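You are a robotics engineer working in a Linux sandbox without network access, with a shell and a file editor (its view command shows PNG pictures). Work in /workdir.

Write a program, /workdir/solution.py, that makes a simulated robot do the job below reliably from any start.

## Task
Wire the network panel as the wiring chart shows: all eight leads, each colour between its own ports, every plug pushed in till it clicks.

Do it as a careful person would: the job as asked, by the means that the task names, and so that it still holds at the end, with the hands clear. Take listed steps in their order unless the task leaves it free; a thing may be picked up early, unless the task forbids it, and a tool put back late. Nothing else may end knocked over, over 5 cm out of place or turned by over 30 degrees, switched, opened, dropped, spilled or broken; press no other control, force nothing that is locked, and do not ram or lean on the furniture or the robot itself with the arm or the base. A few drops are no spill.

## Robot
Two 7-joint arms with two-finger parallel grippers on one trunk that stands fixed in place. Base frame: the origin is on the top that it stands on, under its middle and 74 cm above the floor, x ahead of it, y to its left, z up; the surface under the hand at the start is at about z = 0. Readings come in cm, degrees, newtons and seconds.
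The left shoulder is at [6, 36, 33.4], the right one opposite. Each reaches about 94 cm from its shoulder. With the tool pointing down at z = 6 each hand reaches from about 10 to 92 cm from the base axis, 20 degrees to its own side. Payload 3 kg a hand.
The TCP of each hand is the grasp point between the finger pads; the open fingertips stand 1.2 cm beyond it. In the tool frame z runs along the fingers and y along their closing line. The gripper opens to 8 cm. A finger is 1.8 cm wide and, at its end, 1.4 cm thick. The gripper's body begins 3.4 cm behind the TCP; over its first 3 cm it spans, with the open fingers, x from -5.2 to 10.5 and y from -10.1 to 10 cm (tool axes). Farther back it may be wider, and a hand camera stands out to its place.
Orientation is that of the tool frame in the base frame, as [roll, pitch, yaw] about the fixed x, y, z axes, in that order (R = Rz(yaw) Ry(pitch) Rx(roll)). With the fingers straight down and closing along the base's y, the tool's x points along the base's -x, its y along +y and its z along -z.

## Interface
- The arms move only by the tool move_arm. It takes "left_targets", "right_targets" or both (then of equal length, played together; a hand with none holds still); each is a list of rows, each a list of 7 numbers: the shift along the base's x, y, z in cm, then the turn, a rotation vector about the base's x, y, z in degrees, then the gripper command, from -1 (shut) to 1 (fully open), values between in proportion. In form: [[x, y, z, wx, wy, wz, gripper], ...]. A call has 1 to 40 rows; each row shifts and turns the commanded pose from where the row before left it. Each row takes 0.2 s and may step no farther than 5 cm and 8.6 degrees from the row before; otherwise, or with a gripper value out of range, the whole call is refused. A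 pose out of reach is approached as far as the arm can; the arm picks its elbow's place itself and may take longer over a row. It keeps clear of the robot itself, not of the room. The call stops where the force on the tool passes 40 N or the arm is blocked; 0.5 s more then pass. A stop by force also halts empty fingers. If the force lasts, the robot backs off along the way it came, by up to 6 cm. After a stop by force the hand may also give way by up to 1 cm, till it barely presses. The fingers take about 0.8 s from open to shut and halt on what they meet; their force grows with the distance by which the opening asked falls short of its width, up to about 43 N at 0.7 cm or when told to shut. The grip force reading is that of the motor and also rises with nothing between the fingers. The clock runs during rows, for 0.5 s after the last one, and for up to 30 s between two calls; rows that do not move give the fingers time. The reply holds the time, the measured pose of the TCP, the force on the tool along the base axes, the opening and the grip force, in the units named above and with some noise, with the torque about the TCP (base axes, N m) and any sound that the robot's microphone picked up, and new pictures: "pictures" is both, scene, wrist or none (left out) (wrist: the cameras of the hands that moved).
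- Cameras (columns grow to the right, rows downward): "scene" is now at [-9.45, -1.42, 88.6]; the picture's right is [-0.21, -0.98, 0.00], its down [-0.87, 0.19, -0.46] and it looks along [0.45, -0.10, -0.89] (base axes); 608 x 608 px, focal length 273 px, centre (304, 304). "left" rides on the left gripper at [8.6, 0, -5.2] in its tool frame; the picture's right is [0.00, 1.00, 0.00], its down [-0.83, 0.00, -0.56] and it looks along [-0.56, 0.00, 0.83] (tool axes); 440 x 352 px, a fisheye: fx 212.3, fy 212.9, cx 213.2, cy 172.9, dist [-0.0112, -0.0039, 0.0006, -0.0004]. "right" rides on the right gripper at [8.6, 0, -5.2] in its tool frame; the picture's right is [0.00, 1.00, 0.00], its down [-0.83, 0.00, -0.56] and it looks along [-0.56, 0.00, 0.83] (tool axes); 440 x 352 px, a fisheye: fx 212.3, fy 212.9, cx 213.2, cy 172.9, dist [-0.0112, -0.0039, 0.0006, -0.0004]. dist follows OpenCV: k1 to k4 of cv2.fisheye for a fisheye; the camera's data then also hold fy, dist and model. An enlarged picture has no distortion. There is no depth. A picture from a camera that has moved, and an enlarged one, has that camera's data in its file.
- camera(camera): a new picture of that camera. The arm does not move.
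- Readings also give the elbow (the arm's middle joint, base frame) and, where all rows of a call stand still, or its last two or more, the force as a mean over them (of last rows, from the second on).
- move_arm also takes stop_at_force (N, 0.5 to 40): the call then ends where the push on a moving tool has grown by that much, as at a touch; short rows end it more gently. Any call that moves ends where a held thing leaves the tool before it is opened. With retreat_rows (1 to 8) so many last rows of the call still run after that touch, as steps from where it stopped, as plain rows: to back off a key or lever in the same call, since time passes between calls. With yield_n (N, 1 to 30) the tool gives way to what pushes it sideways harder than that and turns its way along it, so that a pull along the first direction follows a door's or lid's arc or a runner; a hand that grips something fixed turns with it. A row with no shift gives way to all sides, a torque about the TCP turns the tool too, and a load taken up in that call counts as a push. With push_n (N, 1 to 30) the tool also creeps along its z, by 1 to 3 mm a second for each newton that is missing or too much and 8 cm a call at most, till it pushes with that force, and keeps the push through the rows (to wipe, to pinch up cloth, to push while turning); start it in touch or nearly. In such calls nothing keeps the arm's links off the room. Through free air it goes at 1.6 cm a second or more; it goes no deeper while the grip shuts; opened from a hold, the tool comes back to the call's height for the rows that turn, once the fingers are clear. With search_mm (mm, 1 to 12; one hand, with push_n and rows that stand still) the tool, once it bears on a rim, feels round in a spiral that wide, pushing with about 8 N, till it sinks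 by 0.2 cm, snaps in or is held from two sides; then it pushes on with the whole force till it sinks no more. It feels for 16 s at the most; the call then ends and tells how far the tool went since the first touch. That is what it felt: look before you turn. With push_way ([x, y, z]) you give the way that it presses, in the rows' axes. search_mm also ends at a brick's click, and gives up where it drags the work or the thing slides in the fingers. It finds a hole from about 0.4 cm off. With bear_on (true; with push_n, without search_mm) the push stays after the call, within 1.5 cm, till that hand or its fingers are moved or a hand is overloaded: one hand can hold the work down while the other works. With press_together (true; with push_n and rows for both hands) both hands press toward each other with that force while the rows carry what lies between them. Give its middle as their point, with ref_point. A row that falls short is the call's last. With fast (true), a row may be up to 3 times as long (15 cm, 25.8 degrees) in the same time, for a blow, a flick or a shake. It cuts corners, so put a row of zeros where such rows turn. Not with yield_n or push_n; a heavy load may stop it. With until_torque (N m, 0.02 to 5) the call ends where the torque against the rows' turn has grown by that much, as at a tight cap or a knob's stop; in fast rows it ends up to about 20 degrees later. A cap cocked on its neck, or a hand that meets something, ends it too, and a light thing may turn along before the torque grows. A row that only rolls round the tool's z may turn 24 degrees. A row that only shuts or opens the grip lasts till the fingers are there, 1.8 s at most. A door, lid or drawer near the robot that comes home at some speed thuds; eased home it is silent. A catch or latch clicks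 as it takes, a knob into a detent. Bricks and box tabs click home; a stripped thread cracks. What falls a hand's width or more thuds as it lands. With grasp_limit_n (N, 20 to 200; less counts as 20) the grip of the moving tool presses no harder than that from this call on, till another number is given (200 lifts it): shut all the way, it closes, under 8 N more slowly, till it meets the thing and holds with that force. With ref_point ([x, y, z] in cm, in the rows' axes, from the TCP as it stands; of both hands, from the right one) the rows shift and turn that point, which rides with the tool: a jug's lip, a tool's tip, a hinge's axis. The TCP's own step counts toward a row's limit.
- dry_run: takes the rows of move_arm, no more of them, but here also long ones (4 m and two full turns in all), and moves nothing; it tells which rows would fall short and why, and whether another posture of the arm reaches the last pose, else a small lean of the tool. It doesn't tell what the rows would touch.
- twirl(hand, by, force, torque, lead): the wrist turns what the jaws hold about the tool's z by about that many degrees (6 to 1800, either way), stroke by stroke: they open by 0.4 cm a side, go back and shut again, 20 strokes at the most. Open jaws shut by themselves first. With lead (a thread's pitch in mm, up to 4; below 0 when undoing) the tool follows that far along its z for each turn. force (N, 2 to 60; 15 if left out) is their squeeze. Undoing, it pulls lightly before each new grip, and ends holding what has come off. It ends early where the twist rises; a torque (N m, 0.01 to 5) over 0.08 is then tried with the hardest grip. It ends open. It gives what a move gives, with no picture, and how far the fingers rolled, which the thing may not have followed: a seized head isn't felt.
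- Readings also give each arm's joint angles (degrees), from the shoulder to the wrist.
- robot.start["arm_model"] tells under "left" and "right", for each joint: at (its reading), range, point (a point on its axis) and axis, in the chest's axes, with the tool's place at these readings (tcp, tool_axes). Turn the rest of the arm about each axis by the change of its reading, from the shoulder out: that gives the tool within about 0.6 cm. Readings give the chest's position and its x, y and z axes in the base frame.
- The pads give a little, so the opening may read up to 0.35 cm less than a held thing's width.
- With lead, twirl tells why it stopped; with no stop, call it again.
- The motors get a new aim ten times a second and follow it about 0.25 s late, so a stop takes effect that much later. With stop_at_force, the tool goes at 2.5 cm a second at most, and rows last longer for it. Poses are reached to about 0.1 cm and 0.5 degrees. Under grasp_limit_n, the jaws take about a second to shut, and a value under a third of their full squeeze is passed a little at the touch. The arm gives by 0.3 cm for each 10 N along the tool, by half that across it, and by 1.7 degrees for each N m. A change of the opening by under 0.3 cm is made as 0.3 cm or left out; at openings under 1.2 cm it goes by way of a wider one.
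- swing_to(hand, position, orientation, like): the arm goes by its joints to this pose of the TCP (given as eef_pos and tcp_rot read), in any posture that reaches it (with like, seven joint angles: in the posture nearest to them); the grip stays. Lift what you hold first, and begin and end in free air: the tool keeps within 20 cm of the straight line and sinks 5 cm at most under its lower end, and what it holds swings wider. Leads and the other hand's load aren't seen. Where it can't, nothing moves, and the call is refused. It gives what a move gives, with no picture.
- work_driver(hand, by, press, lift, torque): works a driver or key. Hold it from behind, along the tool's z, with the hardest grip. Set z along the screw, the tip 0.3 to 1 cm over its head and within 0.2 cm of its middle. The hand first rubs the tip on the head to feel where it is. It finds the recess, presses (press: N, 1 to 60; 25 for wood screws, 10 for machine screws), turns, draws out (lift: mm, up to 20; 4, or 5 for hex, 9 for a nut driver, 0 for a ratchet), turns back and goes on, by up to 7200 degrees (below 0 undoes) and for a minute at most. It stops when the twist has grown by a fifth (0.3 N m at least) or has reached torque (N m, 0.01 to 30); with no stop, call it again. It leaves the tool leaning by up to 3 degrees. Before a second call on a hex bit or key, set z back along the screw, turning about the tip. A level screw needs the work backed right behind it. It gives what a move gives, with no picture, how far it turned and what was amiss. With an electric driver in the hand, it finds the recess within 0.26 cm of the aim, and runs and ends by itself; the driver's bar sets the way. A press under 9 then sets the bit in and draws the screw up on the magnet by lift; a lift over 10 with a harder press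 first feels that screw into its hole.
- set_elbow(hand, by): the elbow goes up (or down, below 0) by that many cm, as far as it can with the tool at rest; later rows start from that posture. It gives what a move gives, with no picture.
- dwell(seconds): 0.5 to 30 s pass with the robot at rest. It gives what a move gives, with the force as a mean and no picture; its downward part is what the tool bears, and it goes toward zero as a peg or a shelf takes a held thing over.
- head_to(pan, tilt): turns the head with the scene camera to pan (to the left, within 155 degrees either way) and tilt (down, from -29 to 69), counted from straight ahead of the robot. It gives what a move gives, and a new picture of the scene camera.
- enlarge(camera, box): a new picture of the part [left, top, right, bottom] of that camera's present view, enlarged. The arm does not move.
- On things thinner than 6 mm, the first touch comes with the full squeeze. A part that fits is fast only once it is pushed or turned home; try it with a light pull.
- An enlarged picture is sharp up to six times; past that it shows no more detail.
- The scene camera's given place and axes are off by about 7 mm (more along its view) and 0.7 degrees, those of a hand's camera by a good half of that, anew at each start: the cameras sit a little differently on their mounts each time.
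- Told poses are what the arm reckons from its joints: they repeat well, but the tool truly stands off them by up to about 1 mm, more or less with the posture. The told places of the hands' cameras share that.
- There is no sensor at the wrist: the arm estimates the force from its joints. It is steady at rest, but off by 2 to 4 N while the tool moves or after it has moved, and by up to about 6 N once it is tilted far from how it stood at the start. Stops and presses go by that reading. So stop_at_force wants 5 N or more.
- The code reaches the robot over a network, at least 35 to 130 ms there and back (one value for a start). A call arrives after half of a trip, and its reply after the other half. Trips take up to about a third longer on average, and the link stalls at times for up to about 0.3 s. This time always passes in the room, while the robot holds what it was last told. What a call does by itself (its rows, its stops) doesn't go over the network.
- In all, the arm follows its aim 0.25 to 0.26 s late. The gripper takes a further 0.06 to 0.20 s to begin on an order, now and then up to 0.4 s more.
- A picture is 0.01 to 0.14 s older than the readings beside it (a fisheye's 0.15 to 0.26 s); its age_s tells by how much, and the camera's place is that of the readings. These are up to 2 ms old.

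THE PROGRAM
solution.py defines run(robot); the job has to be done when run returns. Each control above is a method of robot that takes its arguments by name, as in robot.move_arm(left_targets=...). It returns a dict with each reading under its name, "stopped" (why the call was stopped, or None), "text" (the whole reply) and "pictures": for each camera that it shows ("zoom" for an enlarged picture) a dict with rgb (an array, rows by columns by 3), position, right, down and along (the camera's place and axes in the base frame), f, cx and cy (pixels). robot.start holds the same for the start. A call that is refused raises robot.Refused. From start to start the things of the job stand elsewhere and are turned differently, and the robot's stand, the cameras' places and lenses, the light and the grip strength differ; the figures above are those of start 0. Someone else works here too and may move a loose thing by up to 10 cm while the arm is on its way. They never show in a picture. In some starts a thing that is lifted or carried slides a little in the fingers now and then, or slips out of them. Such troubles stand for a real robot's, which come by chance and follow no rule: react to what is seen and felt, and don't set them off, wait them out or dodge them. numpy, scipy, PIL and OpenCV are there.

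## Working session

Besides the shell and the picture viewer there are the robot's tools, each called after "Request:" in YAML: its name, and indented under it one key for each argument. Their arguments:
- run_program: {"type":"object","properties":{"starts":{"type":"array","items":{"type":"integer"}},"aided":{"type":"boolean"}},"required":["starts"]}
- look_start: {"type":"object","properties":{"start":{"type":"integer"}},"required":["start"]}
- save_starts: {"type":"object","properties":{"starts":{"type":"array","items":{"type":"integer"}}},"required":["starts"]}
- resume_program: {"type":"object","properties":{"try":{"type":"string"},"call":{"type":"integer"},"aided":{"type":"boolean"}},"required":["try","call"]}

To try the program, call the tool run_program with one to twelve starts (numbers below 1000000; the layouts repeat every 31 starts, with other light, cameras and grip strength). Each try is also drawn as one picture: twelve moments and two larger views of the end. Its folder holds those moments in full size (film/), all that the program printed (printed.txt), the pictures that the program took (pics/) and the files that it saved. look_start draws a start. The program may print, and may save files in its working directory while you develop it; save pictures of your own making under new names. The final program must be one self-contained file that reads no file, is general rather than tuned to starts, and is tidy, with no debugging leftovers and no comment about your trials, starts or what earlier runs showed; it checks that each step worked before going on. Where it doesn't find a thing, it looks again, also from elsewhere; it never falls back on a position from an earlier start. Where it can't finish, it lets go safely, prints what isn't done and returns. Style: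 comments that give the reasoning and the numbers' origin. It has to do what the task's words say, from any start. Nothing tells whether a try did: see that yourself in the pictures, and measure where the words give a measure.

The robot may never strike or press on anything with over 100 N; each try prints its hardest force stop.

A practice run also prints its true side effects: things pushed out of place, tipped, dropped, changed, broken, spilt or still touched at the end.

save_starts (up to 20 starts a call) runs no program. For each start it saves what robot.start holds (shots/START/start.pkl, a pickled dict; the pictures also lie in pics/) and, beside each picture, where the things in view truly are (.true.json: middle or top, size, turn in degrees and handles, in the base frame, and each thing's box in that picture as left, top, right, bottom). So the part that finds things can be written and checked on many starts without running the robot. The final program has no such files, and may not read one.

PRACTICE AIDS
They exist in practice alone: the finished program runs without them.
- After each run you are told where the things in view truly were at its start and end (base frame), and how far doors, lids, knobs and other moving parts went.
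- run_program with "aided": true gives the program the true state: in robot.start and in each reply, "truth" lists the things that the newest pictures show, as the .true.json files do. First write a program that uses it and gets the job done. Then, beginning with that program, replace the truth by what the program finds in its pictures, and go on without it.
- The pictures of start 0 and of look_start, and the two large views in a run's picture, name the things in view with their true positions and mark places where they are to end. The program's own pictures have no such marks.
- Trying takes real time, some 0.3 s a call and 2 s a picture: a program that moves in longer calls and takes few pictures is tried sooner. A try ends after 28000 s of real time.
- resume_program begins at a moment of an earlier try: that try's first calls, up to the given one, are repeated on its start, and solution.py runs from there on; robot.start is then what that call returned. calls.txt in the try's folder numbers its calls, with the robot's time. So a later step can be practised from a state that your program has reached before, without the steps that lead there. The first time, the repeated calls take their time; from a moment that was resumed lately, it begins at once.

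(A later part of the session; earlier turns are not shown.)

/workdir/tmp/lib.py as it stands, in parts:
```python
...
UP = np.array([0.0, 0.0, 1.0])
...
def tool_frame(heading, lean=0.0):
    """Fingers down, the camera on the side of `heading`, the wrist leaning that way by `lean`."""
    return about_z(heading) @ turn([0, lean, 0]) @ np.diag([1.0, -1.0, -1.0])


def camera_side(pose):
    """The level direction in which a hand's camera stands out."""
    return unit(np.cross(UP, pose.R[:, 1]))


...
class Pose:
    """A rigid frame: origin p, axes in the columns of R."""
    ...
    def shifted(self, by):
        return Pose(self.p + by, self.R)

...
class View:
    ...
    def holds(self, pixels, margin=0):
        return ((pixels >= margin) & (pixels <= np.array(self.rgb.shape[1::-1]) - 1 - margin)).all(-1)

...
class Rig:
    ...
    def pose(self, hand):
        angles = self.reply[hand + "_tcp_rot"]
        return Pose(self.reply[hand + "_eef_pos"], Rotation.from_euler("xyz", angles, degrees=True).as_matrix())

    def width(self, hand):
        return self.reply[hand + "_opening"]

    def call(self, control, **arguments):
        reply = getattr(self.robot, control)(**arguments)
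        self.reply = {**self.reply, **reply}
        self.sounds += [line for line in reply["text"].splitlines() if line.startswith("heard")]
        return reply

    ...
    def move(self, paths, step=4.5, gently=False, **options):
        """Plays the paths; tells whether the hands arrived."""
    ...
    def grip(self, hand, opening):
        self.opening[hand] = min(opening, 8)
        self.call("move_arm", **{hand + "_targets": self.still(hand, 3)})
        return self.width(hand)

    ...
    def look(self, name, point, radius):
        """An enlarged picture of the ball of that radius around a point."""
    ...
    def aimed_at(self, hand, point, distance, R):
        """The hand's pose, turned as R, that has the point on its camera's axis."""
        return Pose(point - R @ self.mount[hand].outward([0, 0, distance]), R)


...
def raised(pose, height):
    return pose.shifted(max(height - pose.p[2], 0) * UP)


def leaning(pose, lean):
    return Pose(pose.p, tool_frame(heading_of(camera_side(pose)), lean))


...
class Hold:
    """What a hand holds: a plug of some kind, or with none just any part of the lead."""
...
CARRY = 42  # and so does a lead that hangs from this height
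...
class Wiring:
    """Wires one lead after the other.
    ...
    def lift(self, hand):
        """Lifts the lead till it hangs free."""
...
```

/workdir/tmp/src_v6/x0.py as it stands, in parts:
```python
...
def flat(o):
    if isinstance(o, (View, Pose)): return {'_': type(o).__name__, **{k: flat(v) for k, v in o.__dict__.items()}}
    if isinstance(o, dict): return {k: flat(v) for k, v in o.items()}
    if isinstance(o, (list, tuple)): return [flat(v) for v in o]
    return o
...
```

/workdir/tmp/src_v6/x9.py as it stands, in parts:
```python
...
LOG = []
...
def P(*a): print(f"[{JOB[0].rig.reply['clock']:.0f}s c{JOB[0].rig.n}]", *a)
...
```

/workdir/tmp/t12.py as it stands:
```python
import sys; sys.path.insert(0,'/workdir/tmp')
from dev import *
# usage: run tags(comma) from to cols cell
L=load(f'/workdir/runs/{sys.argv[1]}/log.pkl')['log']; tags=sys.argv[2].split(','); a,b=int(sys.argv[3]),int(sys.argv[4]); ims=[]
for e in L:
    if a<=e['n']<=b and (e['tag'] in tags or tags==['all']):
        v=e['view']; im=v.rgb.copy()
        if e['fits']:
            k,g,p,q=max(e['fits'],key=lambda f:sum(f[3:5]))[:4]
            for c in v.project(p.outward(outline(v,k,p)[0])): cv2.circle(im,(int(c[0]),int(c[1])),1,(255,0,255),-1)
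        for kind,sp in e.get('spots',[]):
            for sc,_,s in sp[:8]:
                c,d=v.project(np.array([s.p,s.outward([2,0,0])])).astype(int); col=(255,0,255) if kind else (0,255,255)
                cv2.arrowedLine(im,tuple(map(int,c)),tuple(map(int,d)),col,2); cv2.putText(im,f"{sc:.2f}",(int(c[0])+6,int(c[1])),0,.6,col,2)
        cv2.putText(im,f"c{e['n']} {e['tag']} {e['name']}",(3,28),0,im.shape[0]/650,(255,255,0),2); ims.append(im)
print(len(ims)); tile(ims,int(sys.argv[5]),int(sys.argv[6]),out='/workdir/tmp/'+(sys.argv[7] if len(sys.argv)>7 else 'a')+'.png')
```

```bash
cd /workdir && python tmp/lg.py 040_start125 405 475 | cut -c1-1500; python tmp/lg.py 040_start125 515 670 | cut -c1-1900; echo; python tmp/lg.py 040_start128 25 75 | cut -c1-700; python tmp/lg.py 040_start130 425 470 x | cut -c1-900; cat tmp/t31.py | head -30
```

```text
c406 hang L [-0.7 0.5 6.9] ax[-6. -5.] hd0 [(1, 0.8, 0.82, 0.05)] | plan c0.3 hd126 roll12 gap8  | gL(0.23,-1.79) 0.81 | elbow L [54 -32 -50 154 -6 45 -78] [26 -22 -21 153 17 46 -95] [0.01 0.04 -0.04] clock: 648.5 | elbow R [26 14 25 118 12 34 -50] [26 14 25 118 12 34 -50] [0.02 0.01 -0.01] clock: 649.4 | gR(0.37,-1.99) 0.84 | port unseen | p20 d0.7 t-3 | p28 d0.99 t-2 SNAP[-0.17 0.02] | gL(0.07,-1.83) 0.83 | port [-0.07 0.02] | p20 d0.29 t0 | p20s d0.22 t1 | p28 d0.34 t1 | gL(-0.13,-1.79) 0.8 | port [0.04 -0.01] | p20 d0.28 t-3 | p20s d0.25 t-3 | p28 d0.3 t-3 | gL(0.05,-1.85) 0.81 | port [0.07 0.01] | p20 d0.29 t3 | p20s d0.19 t2 | gL(0.07,-1.83) 0.82 | port [-0.08 -0.04] | p20 d0.43 t-7 | p28 d0.44 t-7 | gL(0.11,-1.83) 0.77 | port [0.03 0.03] | p20 d0.4 t-9 | p28 d0.48 t-9 | gL(0.03,-1.81) 0.8 | port [0. -0.01] | p20 d0.24 t6 | p20s d0.17 t8 | c465 !! the plug did not click into SUPPLY C | c473 heard: pop | unplugged
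c523 gripped R power lean 0 skew 0 [43. -33.8 1.7] 1.06 [(0.9, 0.14)] | c533 hang L [-0.5 0.4 6.5] ax[-15. 4.] hd1 [(1, 0.78, 0.85, 0.05)] | twist 0 > 15 cost 1.4 | c543 hang L [-0.6 -0.1 6.5] ax[-15. -0.] hd-7 [(1, 0.78, 0.86, 0.02)] | plan c0.0 hd90 roll-0 gap11  | c548 !! the fingers closed to 0.0 cm | c562 hang L [-0.5 -1.8 5.8] ax[-15. 2.] hd-1 [(1, 0.79, 0.85, 0.04)] | plan c0.7 hd90 roll8 gap11  | c567 !! the fingers closed to 0.0 cm | c581 hang L [-1.4 -4.7 5.9] ax[-16. -5.] hd28 [(1, 0.63, 0.85, 0.05)] | plan c0.0 hd90 roll0 gap10  | c586 !! the fingers closed to 0.0 cm | c601 hang L [-0.7 -6.4 5.3] ax[-10. -13.] hd8 [(1, 0.6, 0.78, 0.07)] | plan c0.0 hd90 roll-0 gap11  | gL(-0.27,-1.58) 0.82 | c608 !! the plug sits badly in the fingers | laid out | c630 gripped R power lean 0 skew 0 [44. -46.2 1.7] 1.06 [(0.84, 0.06)] | c647 hang L [3.1 -2.1 10.3] ax[-38. -34.] hd-37 [(1, 0.48, 0.76, 0.11), (1, 0.51, 0.71, 0.01)] | twist 0 > 45 cost 3.7

chart [23.5 -3.9 -3.2] 2.0 -1.0 | 
41s == THERMOSTAT USB L usb 0 | == ROUTER USB R usb 0 | c35 gripped L usb lean 0 skew 0 [53.8 24.2 1.5] 1.49 [(0.99, 0.0)] | c45 hang R [-0.3 -0.8 16.3] ax[-1. 1.] hd-93 [(6, 0.76, 0.85, 0.04)] | plan c0.1 hd-93 roll-12 gap13  | c50 !! the fingers closed to 0.0 cm | c64 hang R [0.4 -0.1 16.1] ax[0. 3.] hd-92 [(6, 0.71, 0.88, 0.02)] | plan c0.3 hd-92 roll-16 gap13  | gR(0.07,-1.95) 0.78
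gL(-0.05,-1.9) 0.78 | port [-0.12 -0.09] | p20 d0.88 t0 SNAP[0.03 -0.04] | panel [0.23 0.17] -0.7 chart [22.9 -3.7] | 
672s == MODEM POWER L power 55 | == SUPPLY A R power -55 | c434 !! it does not lie where it seemed to | c451 gripped R power lean -25 skew 0 [30.1 -42.3 1.6] 1.04 [(0.81, 0.0)] | c461 hang L [0.4 0.4 6.9] ax[-2. -0.] hd-6 [(1, 0.81, 0.81, 0.02)] | plan c0.4 hd126 roll16 gap11  | c464 the arm would meet the other arm; short by 0.8 cm and 0.0 de | short take_hanging L [44.4 30.6 10.4] [-0.5 0.6 0.] [-0. -0. -0.] [27 5 -28 155 73 40 -115] [22 39 51 78 -30 77 -17] | c464 !! a hand fell short of its aim
import sys; sys.path.insert(0,'/workdir/tmp')
from dev import *
# run:n ... -> three stations with trace, pre-grip picture
ims=[]
for a in sys.argv[1:]:
    run,n=a.split(':'); L=load(f'/workdir/runs/{run}/log.pkl')['log']; i=[k for k,e in enumerate(L) if e['n']==int(n)][0]; e=L[i]
    for x in L[i-2:i+3]:
        im=x['view'].rgb.copy()
        if x['tag']!='check_grip' and x['name']!='scene':
            for c in x['view'].project(e['cord']): cv2.circle(im,(int(c[0]),int(c[1])),2,(255,0,255),-1)
            k=KIND[e['colour']]
            for c in x['view'].project(e['plug'].outward(outline(x['view'],k,e['plug'])[0]))[::2]: cv2.circle(im,(int(c[0]),int(c[1])),0,(0,255,255),1)
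        cv2.putText(im,f"{run[-2:]} c{x['n']}",(3,25),0,.7,(255,255,0),2); ims.append(im)
tile(ims,5,380)
```

```bash
cd /workdir && python tmp/t12.py 040_start125 check_grip,aim_at_port,recover,grip 408 480 6 320
```

```text
17
```

View /workdir/tmp/a.png

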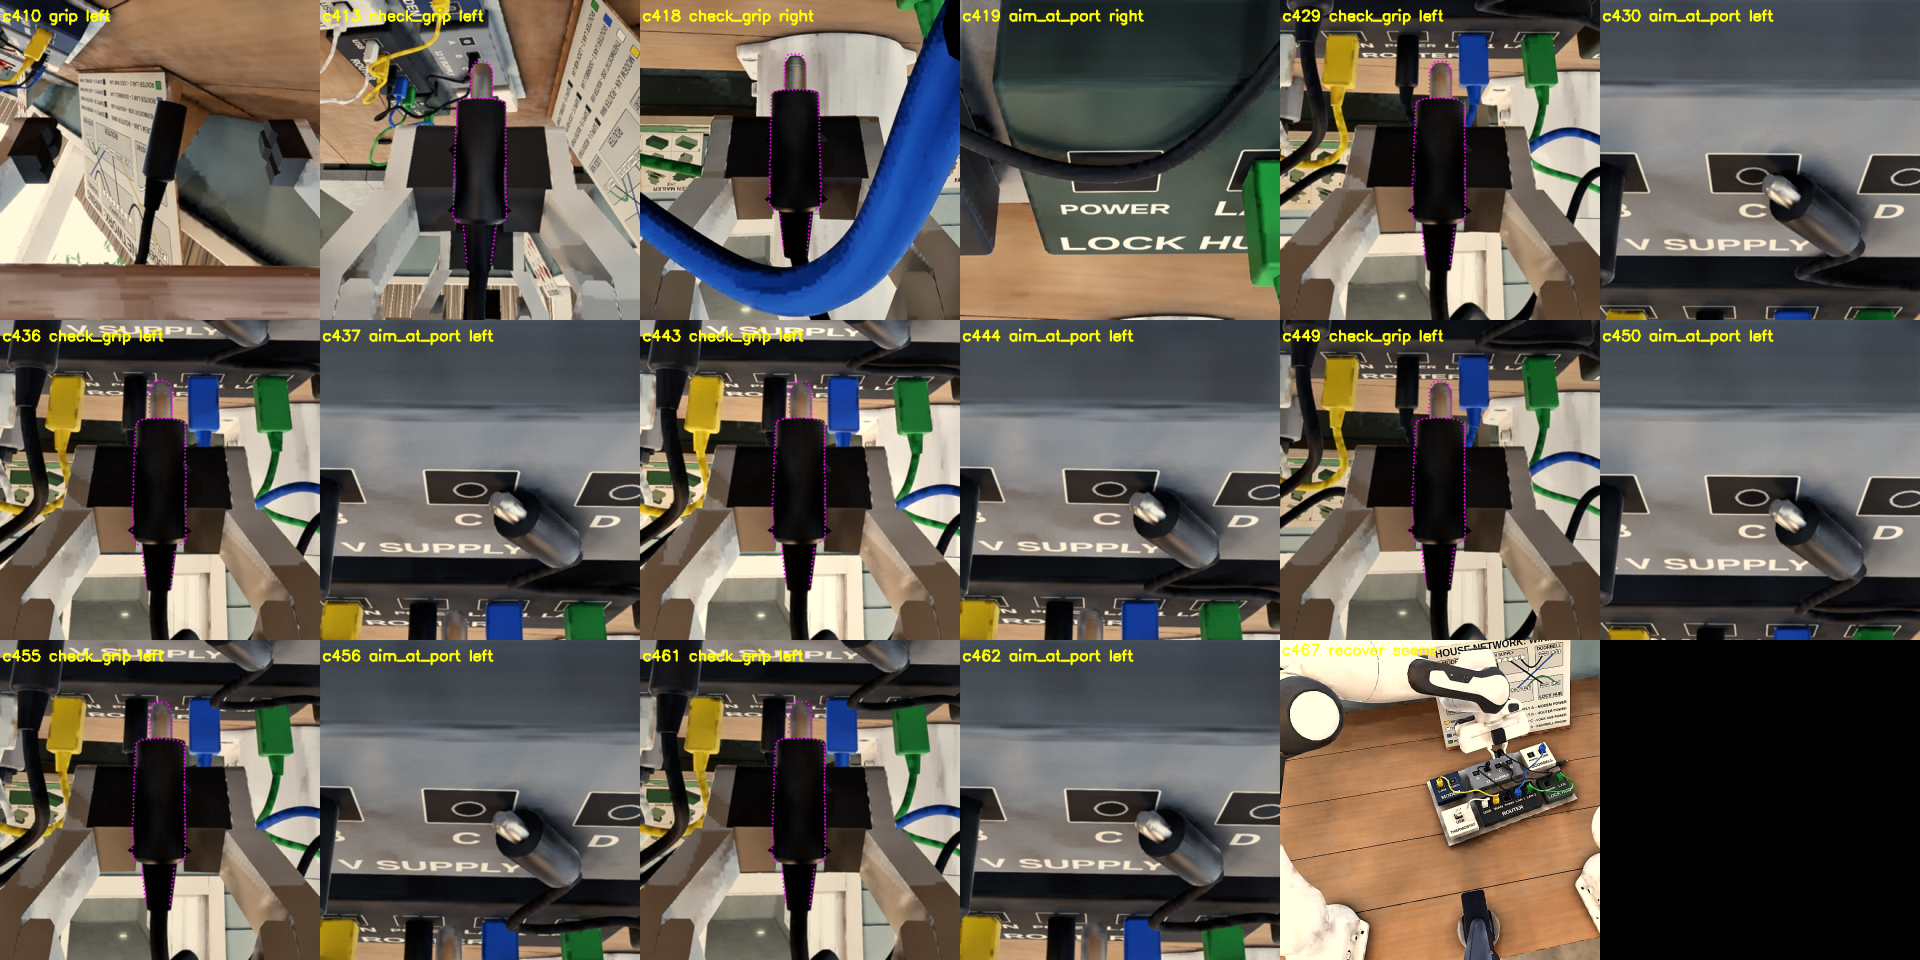

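```bash
cd /workdir && python tmp/lg.py 040_start125 290 405 | cut -c1-900;  python tmp/lg.py 040_start125 475 520 | cut -c1-700; python tmp/t12.py 040_start125 pick,grip_lying,look_at_panel,look_for_chart 290 525 6 320
```

```text
port [-0.06 0.05] | p20 d1.27 t1 SNAP[-0.03 -0.01] | gR(0.17,-1.97) 0.85 | port [-0.03 0.08] | p20 d1.31 t-0 SNAP[0.09 0.] | panel [-0.03 -0.02] -0.0 chart [21.7 -10.6] | 
476s == SUPPLY B L power 0 | == ROUTER POWER R power 0 | c313 gripped L power lean 0 skew 0 [45.9 32.8 1.7] 1.04 [(0.77, 0.0)] | c323 hang R [-0.3 -0.4 16.] ax[-3. 1.] hd-7 [(1, 0.72, 0.83, 0.03)] | plan c0.4 hd-126 roll-16 gap11  | gR(0.27,-1.94) 0.81 | c341 hang L [-0.7 0.7 6.8] ax[-8. -6.] hd-23 [(1, 0.73, 0.85, 0.03)] | plan c0.2 hd89 roll12 gap10  | gL(0.69,-1.87) 0.81 | elbow L [53 -32 -50 154 -5 45 -79] [22 -22 -17 154 19 47 -97] [-0.01 -0.01 -0.03] clock: 543.0 | elbow R [24 14 28 118 11 35 -49] [24 14 28 118 11 35 -49] [-0.01 0.01 0.02] clock: 543.9 | gR(0.29,-2.) 0.83 | port [-0.06 0.01] | p20 d0.93 t-0 SNAP[-0.07 -0.04] | gL(0.19,-1.84) 0.83 | port [0.02 0.03] | p20 d0.96 t-0 SNAP[-0.09 0.01] | panel [-0.01 0.01] -0.0 chart [21.8 -10.6] | 
577s == SUPPLY C L power 0 | == LOCK HUB POWER R power 0 | c377 gripped L power lean 0 skew 0 [47.2 12.3 1.7] 1.04 [(0.83, 0.0)] | c388 hang R [0.1 -1. 16.3] ax[-2. 2.] hd-16 [(1, 0.73, 0.81, 0.03)] | plan c0.6 hd-126 roll-16 gap12  | gR(0.19,-1.97) 0.82
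c484 hang L [0.9 -0.5 7.3] ax[3. -33.] hd6 [(1, 0.7, 0.85, 0.04)] | plan c0.1 hd95 roll-8 gap13 rise2  | gL(0.65,-2.06) 0.78 | elbow L [46 -31 -40 157 1 44 -81] [27 -25 -20 156 16 46 -92] [0.02 0.02 -0.05] clock: 792.9 | gR(0.41,-2.11) 0.84 | port [-0.05 -0.02] | p20 d0.89 t-0 SNAP[-0.09 -0.02] | gL(0.27,-2.09) 0.81 | port [0. -0.] | p20 d0.9 t-1 SNAP[0.09 -0.02] | panel [-0. 0.] -0.0 chart [21.8 -10.6] | 
827s == MODEM POWER L power 0 | == SUPPLY A R power 0
17
```

View /workdir/tmp/a.png

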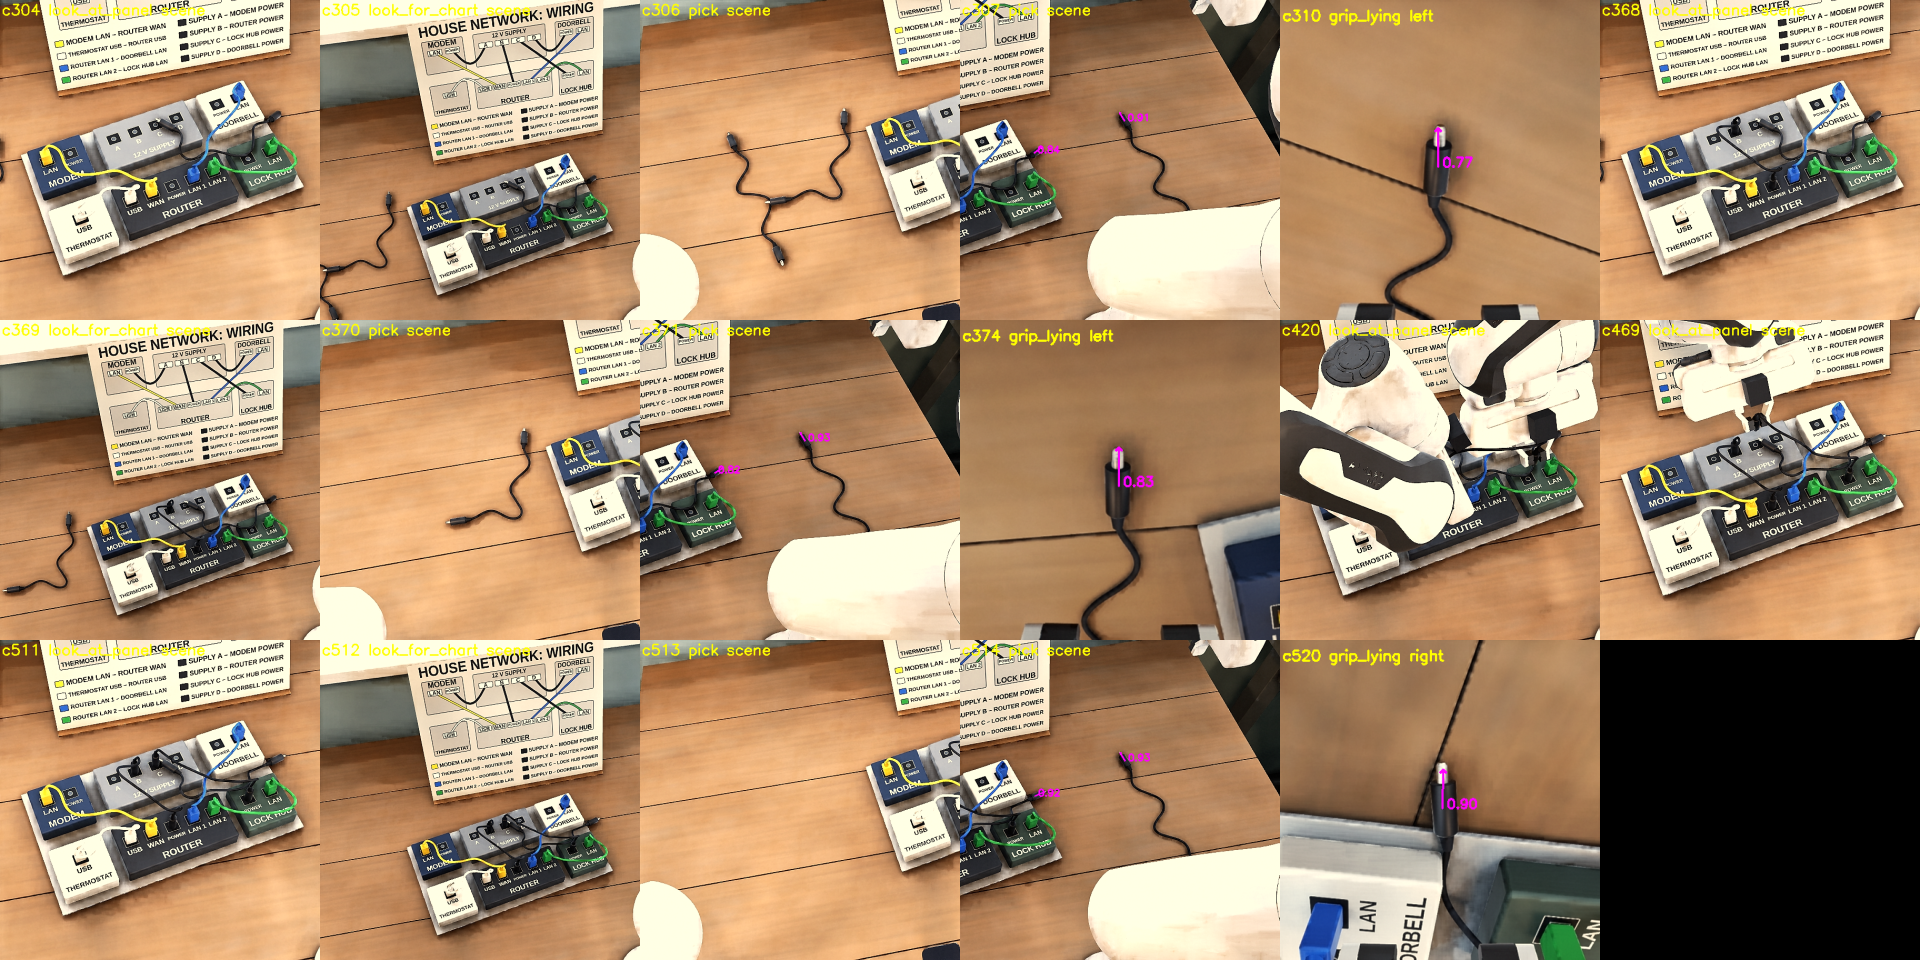

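```bash
cd /workdir && python tmp/lg.py 040_start125 85 150 | cut -c1-700; python tmp/t12.py 040_start125 pick,grip_lying,look_at_panel 85 260 5 380
```

```text
p20 d0.93 t-0 SNAP[-0.01 -0.] | panel [-0.01 -0.02] -0.0 chart [21.8 -10.6] | 
141s == ROUTER LAN 2 L lan 0 | == LOCK HUB LAN R lan 0 | c98 gripped R lan lean 0 skew 0 [51.8 -45.3 1.7] 1.41 [(0.97, 0.15)] | c108 hang L [-0.1 -0.3 4.7] ax[-11. -6.] hd-69 [(6, 0.6, 0.58, 0.1)] | plan c0.1 hd110 roll8 gap13  | gL(0.61,-2.34) 0.76 | c126 hang R [-2.5 0.7 14.3] ax[-2. 17.] hd-127 [(6, 0.68, 0.89, 0.04)] | plan c0.2 hd-122 roll-8 gap12  | gR(0.15,-2.21) 0.84 | elbow L [36 -24 -31 154 10 45 -90] [25 -22 -20 154 17 46 -95] [-0.01 -0.04 -0.03] clock: 212.3 | gR(0.15,-2.2) 0.87 | port [-0.1 0.] | p20 d1.25 t0 SNAP[0.08 -0.01] | gL(0.21,-2.32) 0.85 | port [-0.09 0.1] | p20 d1.33 t-0 SNAP[-0.02 0.03]
13
```

View /workdir/tmp/a.png

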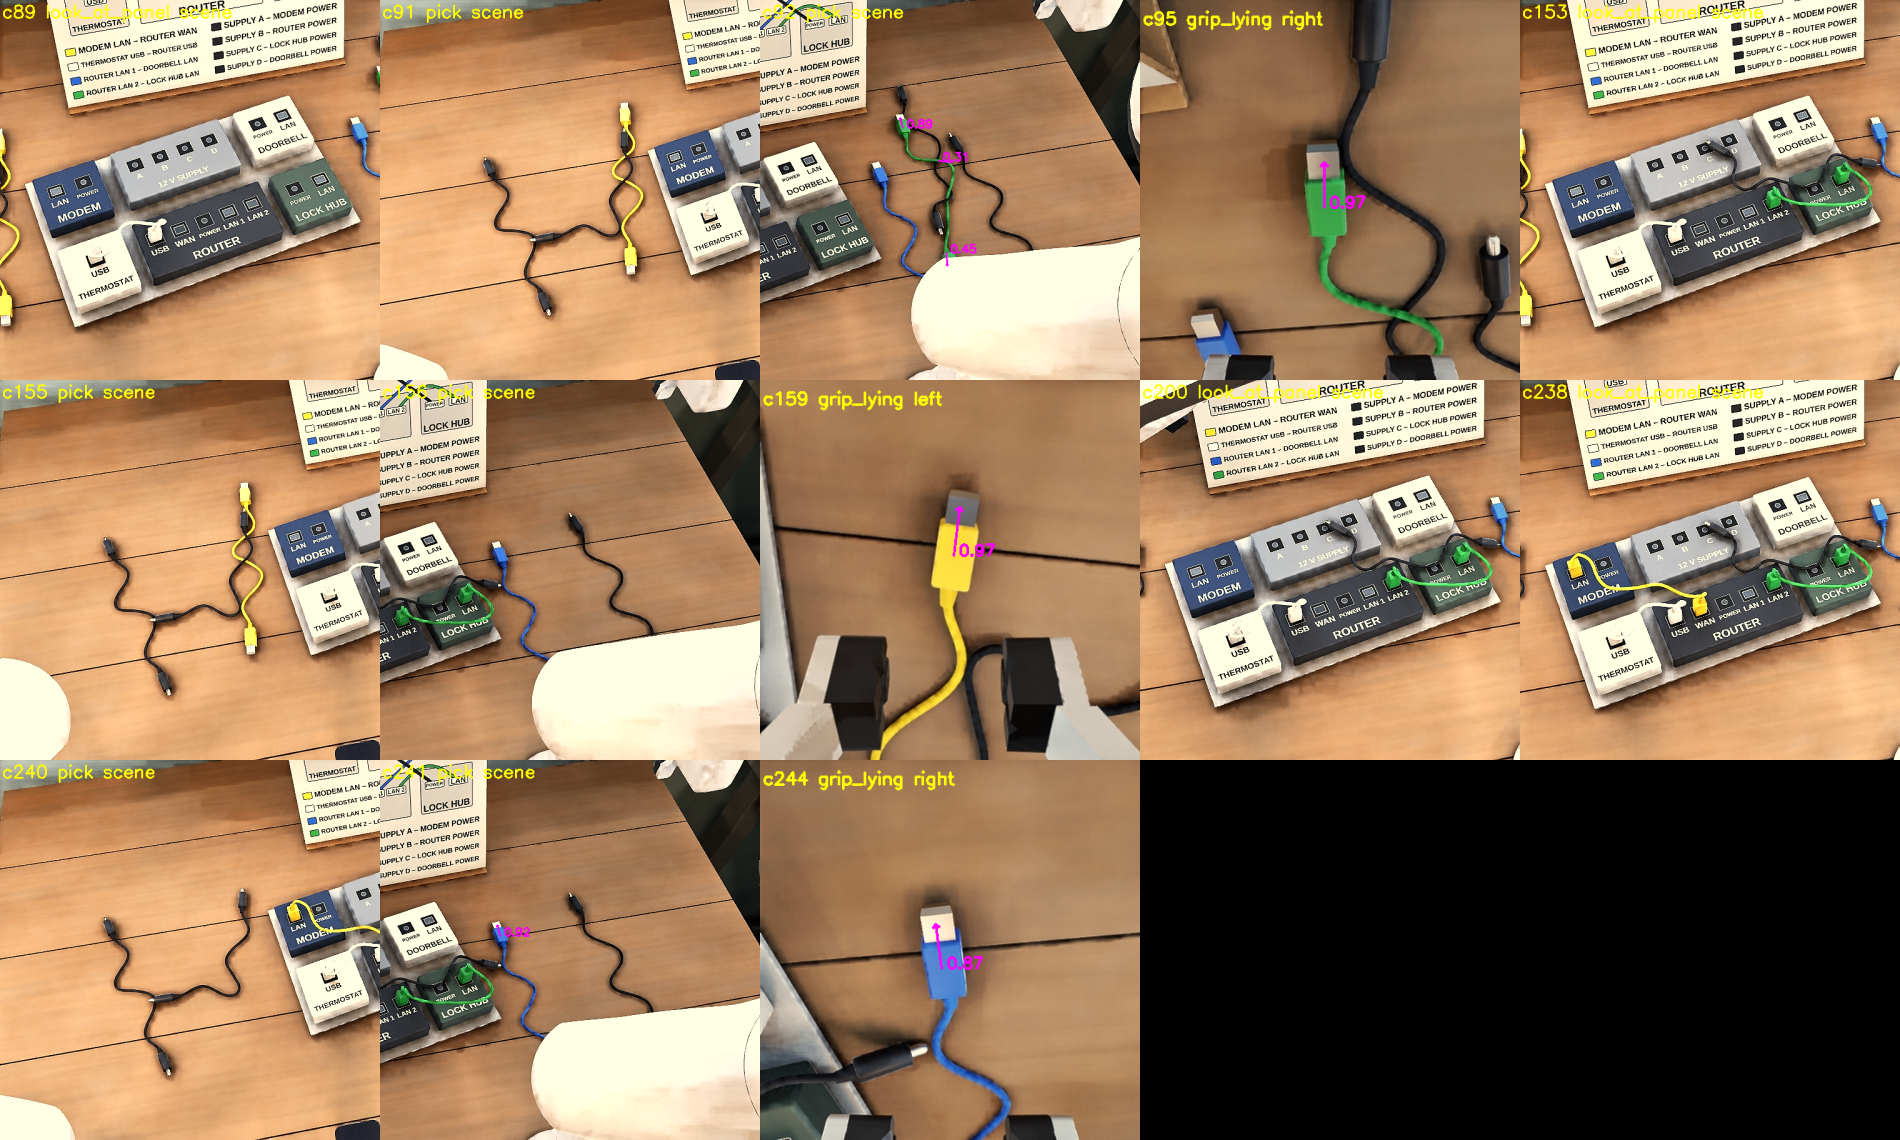

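```bash
cd /workdir && sed -n 95,104p runs/040_start125/calls.txt; cat > src/x7.py <<'E'


def run(robot):
    robot.start['pictures'] = {c: robot.camera(camera=c)['pictures'][c] for c in ('left', 'right', 'scene')}
    j = Wiring(robot); rig = j.rig
    try:
        rig.opening['right'] = 0; j.holds['right'] = Hold('lan', 1.41, level=0)
        now = rig.pose('right'); P(now.p, rig.width('right'))
        rig.move({'left': [Pose([45, 10, 35], tool_frame(90, 20)), rig.aimed_at('left', now.p + [-8, 0, 15], 42, tool_frame(90, 40))]})
        def show(tag):
            t = rig.pose('right'); rig.look('right', t.p, 7); rig.look('left', t.p * [1, 1, 0.5], 26); P(tag, t.p.round(1))
        show('down')
        top = raised(now, CARRY); tipped = leaning(now, -35); back = -camera_side(now)
        for p in [raised(now, 5), raised(tipped, 13).shifted(2 * back), raised(tipped, 30).shifted(6 * back), top.shifted(8 * back)]:
            rig.move({'right': [p]}); show('up')
    except Exception: traceback.print_exc(file=sys.stdout)
    pickle.dump(flat(dict(log=LOG, state={})), open('log.pkl', 'wb'))
E
./mk src/x7.py
```

```text
95 146.3 s enlarge
96 147.8 s move_arm
97 150.6 s move_arm
98 151.9 s move_arm
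99 152.0 s dry_run
100 157.5 s move_arm
101 162.7 s move_arm
102 165.2 s dwell
103 166.6 s move_arm
104 166.7 s enlarge
```

Request:
resume_program:
  try: "040_start125"
  call: 97

```text
start 125: the program ran to its end; ended at 163 s after 18 calls; force stops 0; side effects: np green lead b is still touched; picture: runs/041_start125/film.png
truly, at the start (base frame, cm): yellow network lead middle [39.3, 12.1, 0.2]; yellow network plug middle [26.9, 12.7, 0.7], turned -93.0 degrees; yellow network plug middle [51.6, 11.6, 0.7], turned -93.0 degrees; white usb lead middle [41.7, 18.5, 0.3]; white usb plug middle [29.4, 18.8, 0.6], turned -92.0 degrees; white usb plug middle [53.8, 18.1, 0.5], turned -92.0 degrees; black power lead middle [32.0, 18.6, 0.2]; black power plug middle [19.8, 17.9, 0.6], turned -87.0 degrees; black power plug middle [44.2, 19.1, 0.6], turned -87.0 degrees; black power lead middle [34.4, 29.1, 0.2]; black power plug middle [45.9, 33.0, 0.6], turned -71.0 degrees; blue network lead middle [31.6, -39.6, 0.2]; blue network plug middle [19.2, -40.3, 0.7], turned -87.0 degrees; blue network plug middle [44.0, -38.9, 0.7], turned -87.0 degrees; green network lead middle [40.4, -47.1, 0.5]; green network plug middle [27.5, -44.3, 0.7], turned -93.0 degrees
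truly, at the end (base frame, cm): yellow network lead middle [39.3, 12.1, 0.2]; yellow network plug middle [26.9, 12.7, 0.7], turned -92.0 degrees; yellow network plug middle [51.6, 11.5, 0.7], turned -92.0 degrees; white usb lead middle [28.9, -2.9, 11.0]; white usb plug middle [31.6, -7.2, 4.7], turned 100.0 degrees; white usb plug middle [30.1, 0.6, 4.7], turned -78.0 degrees; black power lead middle [36.2, 15.3, 0.4]; black power plug middle [47.0, 12.1, 0.6], turned 87.0 degrees; black power plug middle [32.5, 24.8, 0.6], turned 1.0 degrees; black power lead middle [34.4, 29.1, 0.2]; black power plug middle [22.8, 25.1, 0.6], turned -71.0 degrees; black power plug middle [45.9, 33.0, 0.6], turned -71.0 degrees; blue network lead middle [31.6, -39.6, 0.2]; blue network plug middle [19.2, -40.3, 0.7], turned -87.0 degrees; blue network plug middle [44.0, -38.9, 0.7], turned -87.0 degrees; green network lead middle [37.6, -44.6, 30.9]
[151s c0] [ 51.83 -45.28   1.69] 2.64
[155s c3] down [ 51.8 -45.3   1.7]
[156s c6] up [ 51.8 -45.3   5. ]
[158s c9] up [ 49.8 -45.   13. ]
[161s c12] up [ 45.9 -44.7  29.9]
[163s c13] heard: thud
[163s c15] up [ 43.9 -44.4  42. ]
```

```bash
cd /workdir && python tmp/t12.py 041_start125 all 0 100 4 420
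```

```text
10
```

View /workdir/tmp/a.png

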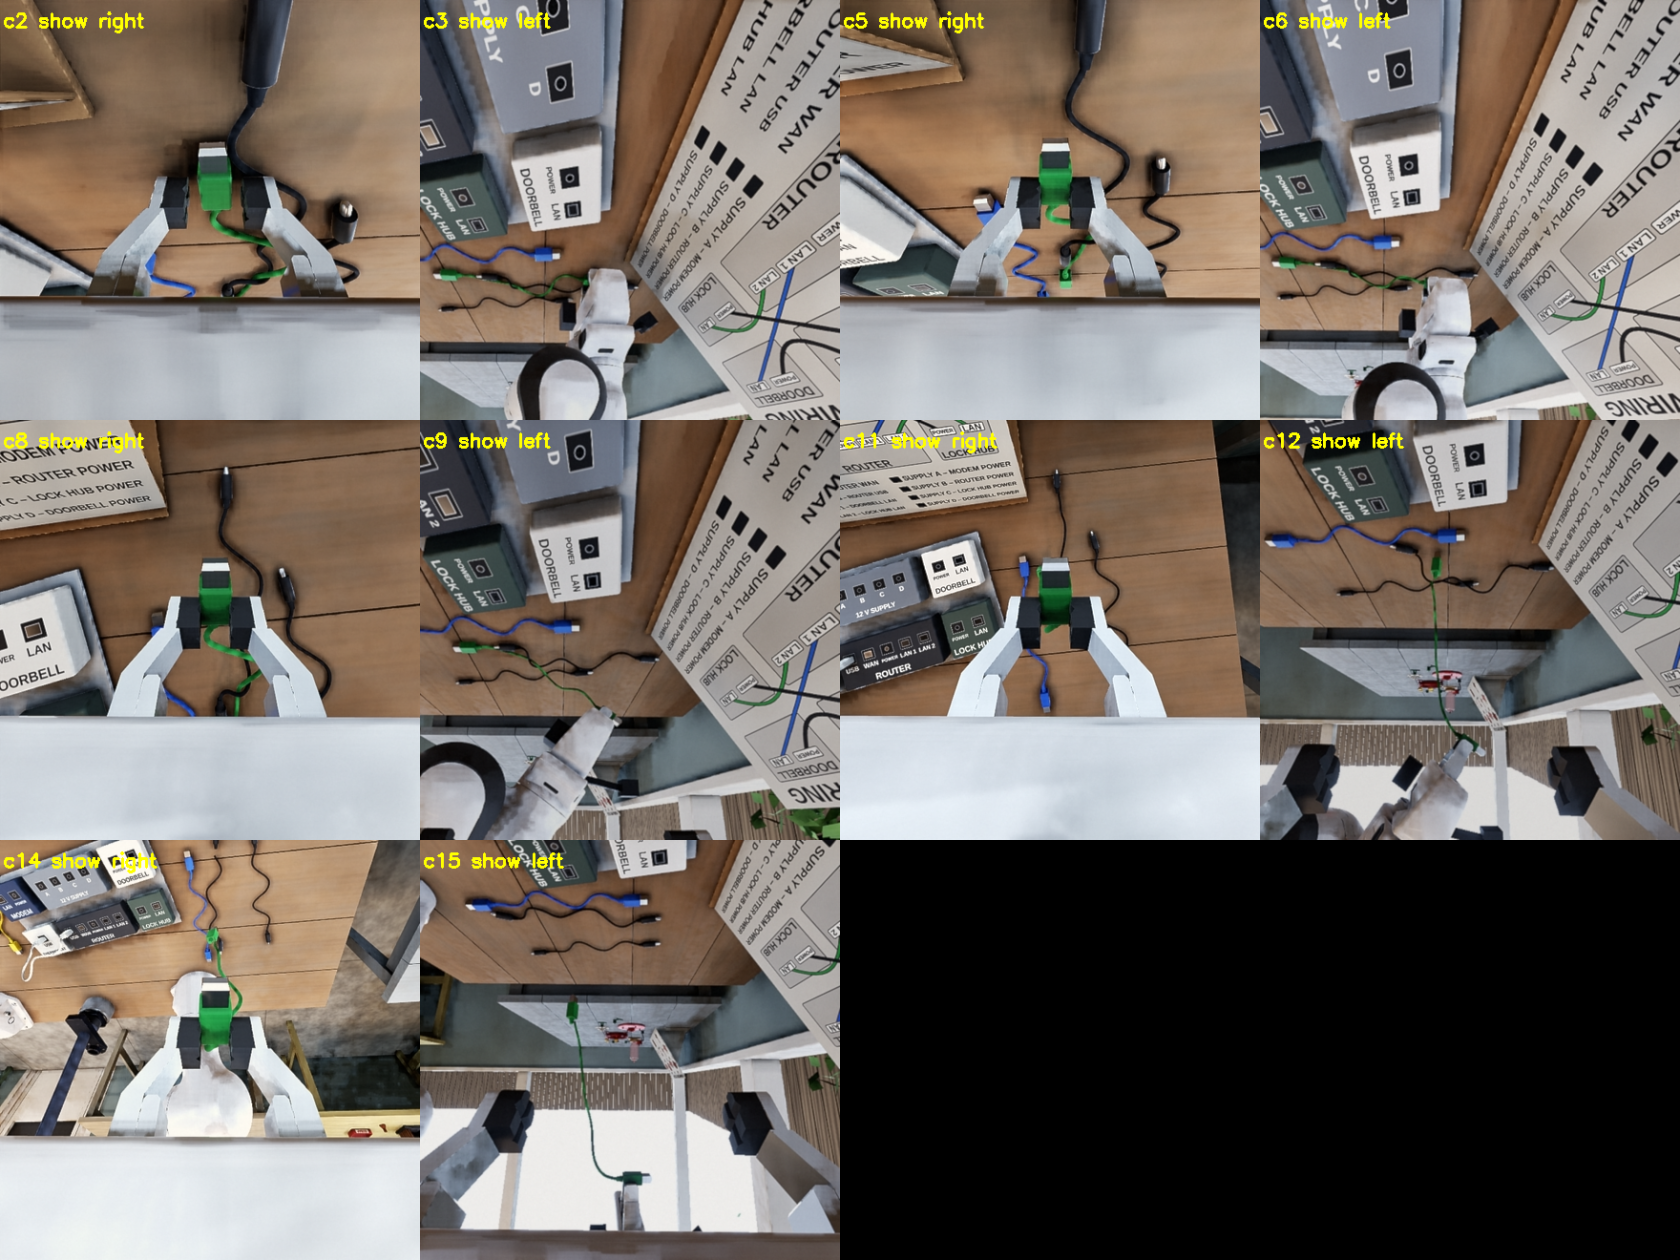

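```bash
cd /workdir && cat > src/x7.py <<'E'


def run(robot):
    robot.start['pictures'] = {c: robot.camera(camera=c)['pictures'][c] for c in ('left', 'right', 'scene')}
    j = Wiring(robot); rig = j.rig
    try:
        rig.grip('right', 0); j.holds['right'] = Hold('lan', 1.41, level=0)
        now = rig.pose('right'); P(now.p, rig.width('right'))
        rig.move({'left': [Pose([45, 10, 35], tool_frame(90, 20)), rig.aimed_at('left', now.p + [-8, 0, 15], 42, tool_frame(90, 40))]})
        def show(tag):
            t = rig.pose('right'); rig.look('left', t.p * [1, 1, 0.4], 20); P(tag, t.p.round(1))
        j.lift('right'); show('lifted'); top = rig.aim['right']
        rig.call('dwell', seconds=1); show('waited')
        rig.move({'right': [top.shifted(4.4 * UP), top] * 2}); show('shaken')
        rig.move({'right': [top.shifted(14 * UP)]}); show('higher')
        rig.move({'right': [top]}); show('back')
    except Exception: traceback.print_exc(file=sys.stdout)
    pickle.dump(flat(dict(log=LOG, state={})), open('log.pkl', 'wb'))
E
./mk src/x7.py
```

```text
(no output)
```

Request:
resume_program:
  try: "040_start125"
  call: 97

```text
start 125: the program ran to its end; ended at 169 s after 16 calls; force stops 0; side effects: np green lead b is still touched; picture: runs/042_start125/film.png
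truly, at the start (base frame, cm): yellow network lead middle [39.3, 12.1, 0.2]; yellow network plug middle [26.9, 12.7, 0.7], turned -93.0 degrees; yellow network plug middle [51.6, 11.6, 0.7], turned -93.0 degrees; white usb lead middle [41.7, 18.5, 0.3]; white usb plug middle [29.4, 18.8, 0.6], turned -92.0 degrees; white usb plug middle [53.8, 18.1, 0.5], turned -92.0 degrees; black power lead middle [32.0, 18.6, 0.2]; black power plug middle [19.8, 17.9, 0.6], turned -87.0 degrees; black power plug middle [44.2, 19.1, 0.6], turned -87.0 degrees; black power lead middle [34.4, 29.1, 0.2]; black power plug middle [45.9, 33.0, 0.6], turned -71.0 degrees; blue network lead middle [31.6, -39.6, 0.2]; blue network plug middle [19.2, -40.3, 0.7], turned -87.0 degrees; blue network plug middle [44.0, -38.9, 0.7], turned -87.0 degrees; green network lead middle [40.4, -47.1, 0.5]; green network plug middle [27.5, -44.3, 0.7], turned -93.0 degrees
truly, at the end (base frame, cm): yellow network lead middle [39.3, 12.1, 0.2]; yellow network plug middle [26.9, 12.7, 0.7], turned -92.0 degrees; yellow network plug middle [51.6, 11.5, 0.7], turned -92.0 degrees; white usb lead middle [28.9, -2.9, 11.0]; white usb plug middle [31.6, -7.2, 4.7], turned 100.0 degrees; white usb plug middle [30.1, 0.6, 4.7], turned -78.0 degrees; black power lead middle [36.2, 15.3, 0.4]; black power plug middle [47.0, 12.1, 0.6], turned 87.0 degrees; black power plug middle [32.5, 24.8, 0.6], turned 1.0 degrees; black power lead middle [34.4, 29.1, 0.2]; black power plug middle [22.8, 25.1, 0.6], turned -71.0 degrees; black power plug middle [45.9, 33.0, 0.6], turned -71.0 degrees; blue network lead middle [31.6, -39.6, 0.2]; blue network plug middle [19.2, -40.3, 0.7], turned -87.0 degrees; blue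 network plug middle [44.0, -38.9, 0.7], turned -87.0 degrees; green network lead middle [39.1, -44.3, 30.2]
[152s c1] [ 51.83 -45.27   1.7 ] 1.41
[162s c5] lifted [ 43.8 -44.4  41.9]
[163s c7] waited [ 43.8 -44.4  41.9]
[165s c9] shaken [ 43.8 -44.5  42. ]
[167s c11] higher [ 43.8 -44.4  56. ]
[168s c13] back [ 43.8 -44.4  41.9]
```

```bash
cd /workdir && python tmp/t12.py 042_start125 all 0 100 5 380
```

```text
5
```

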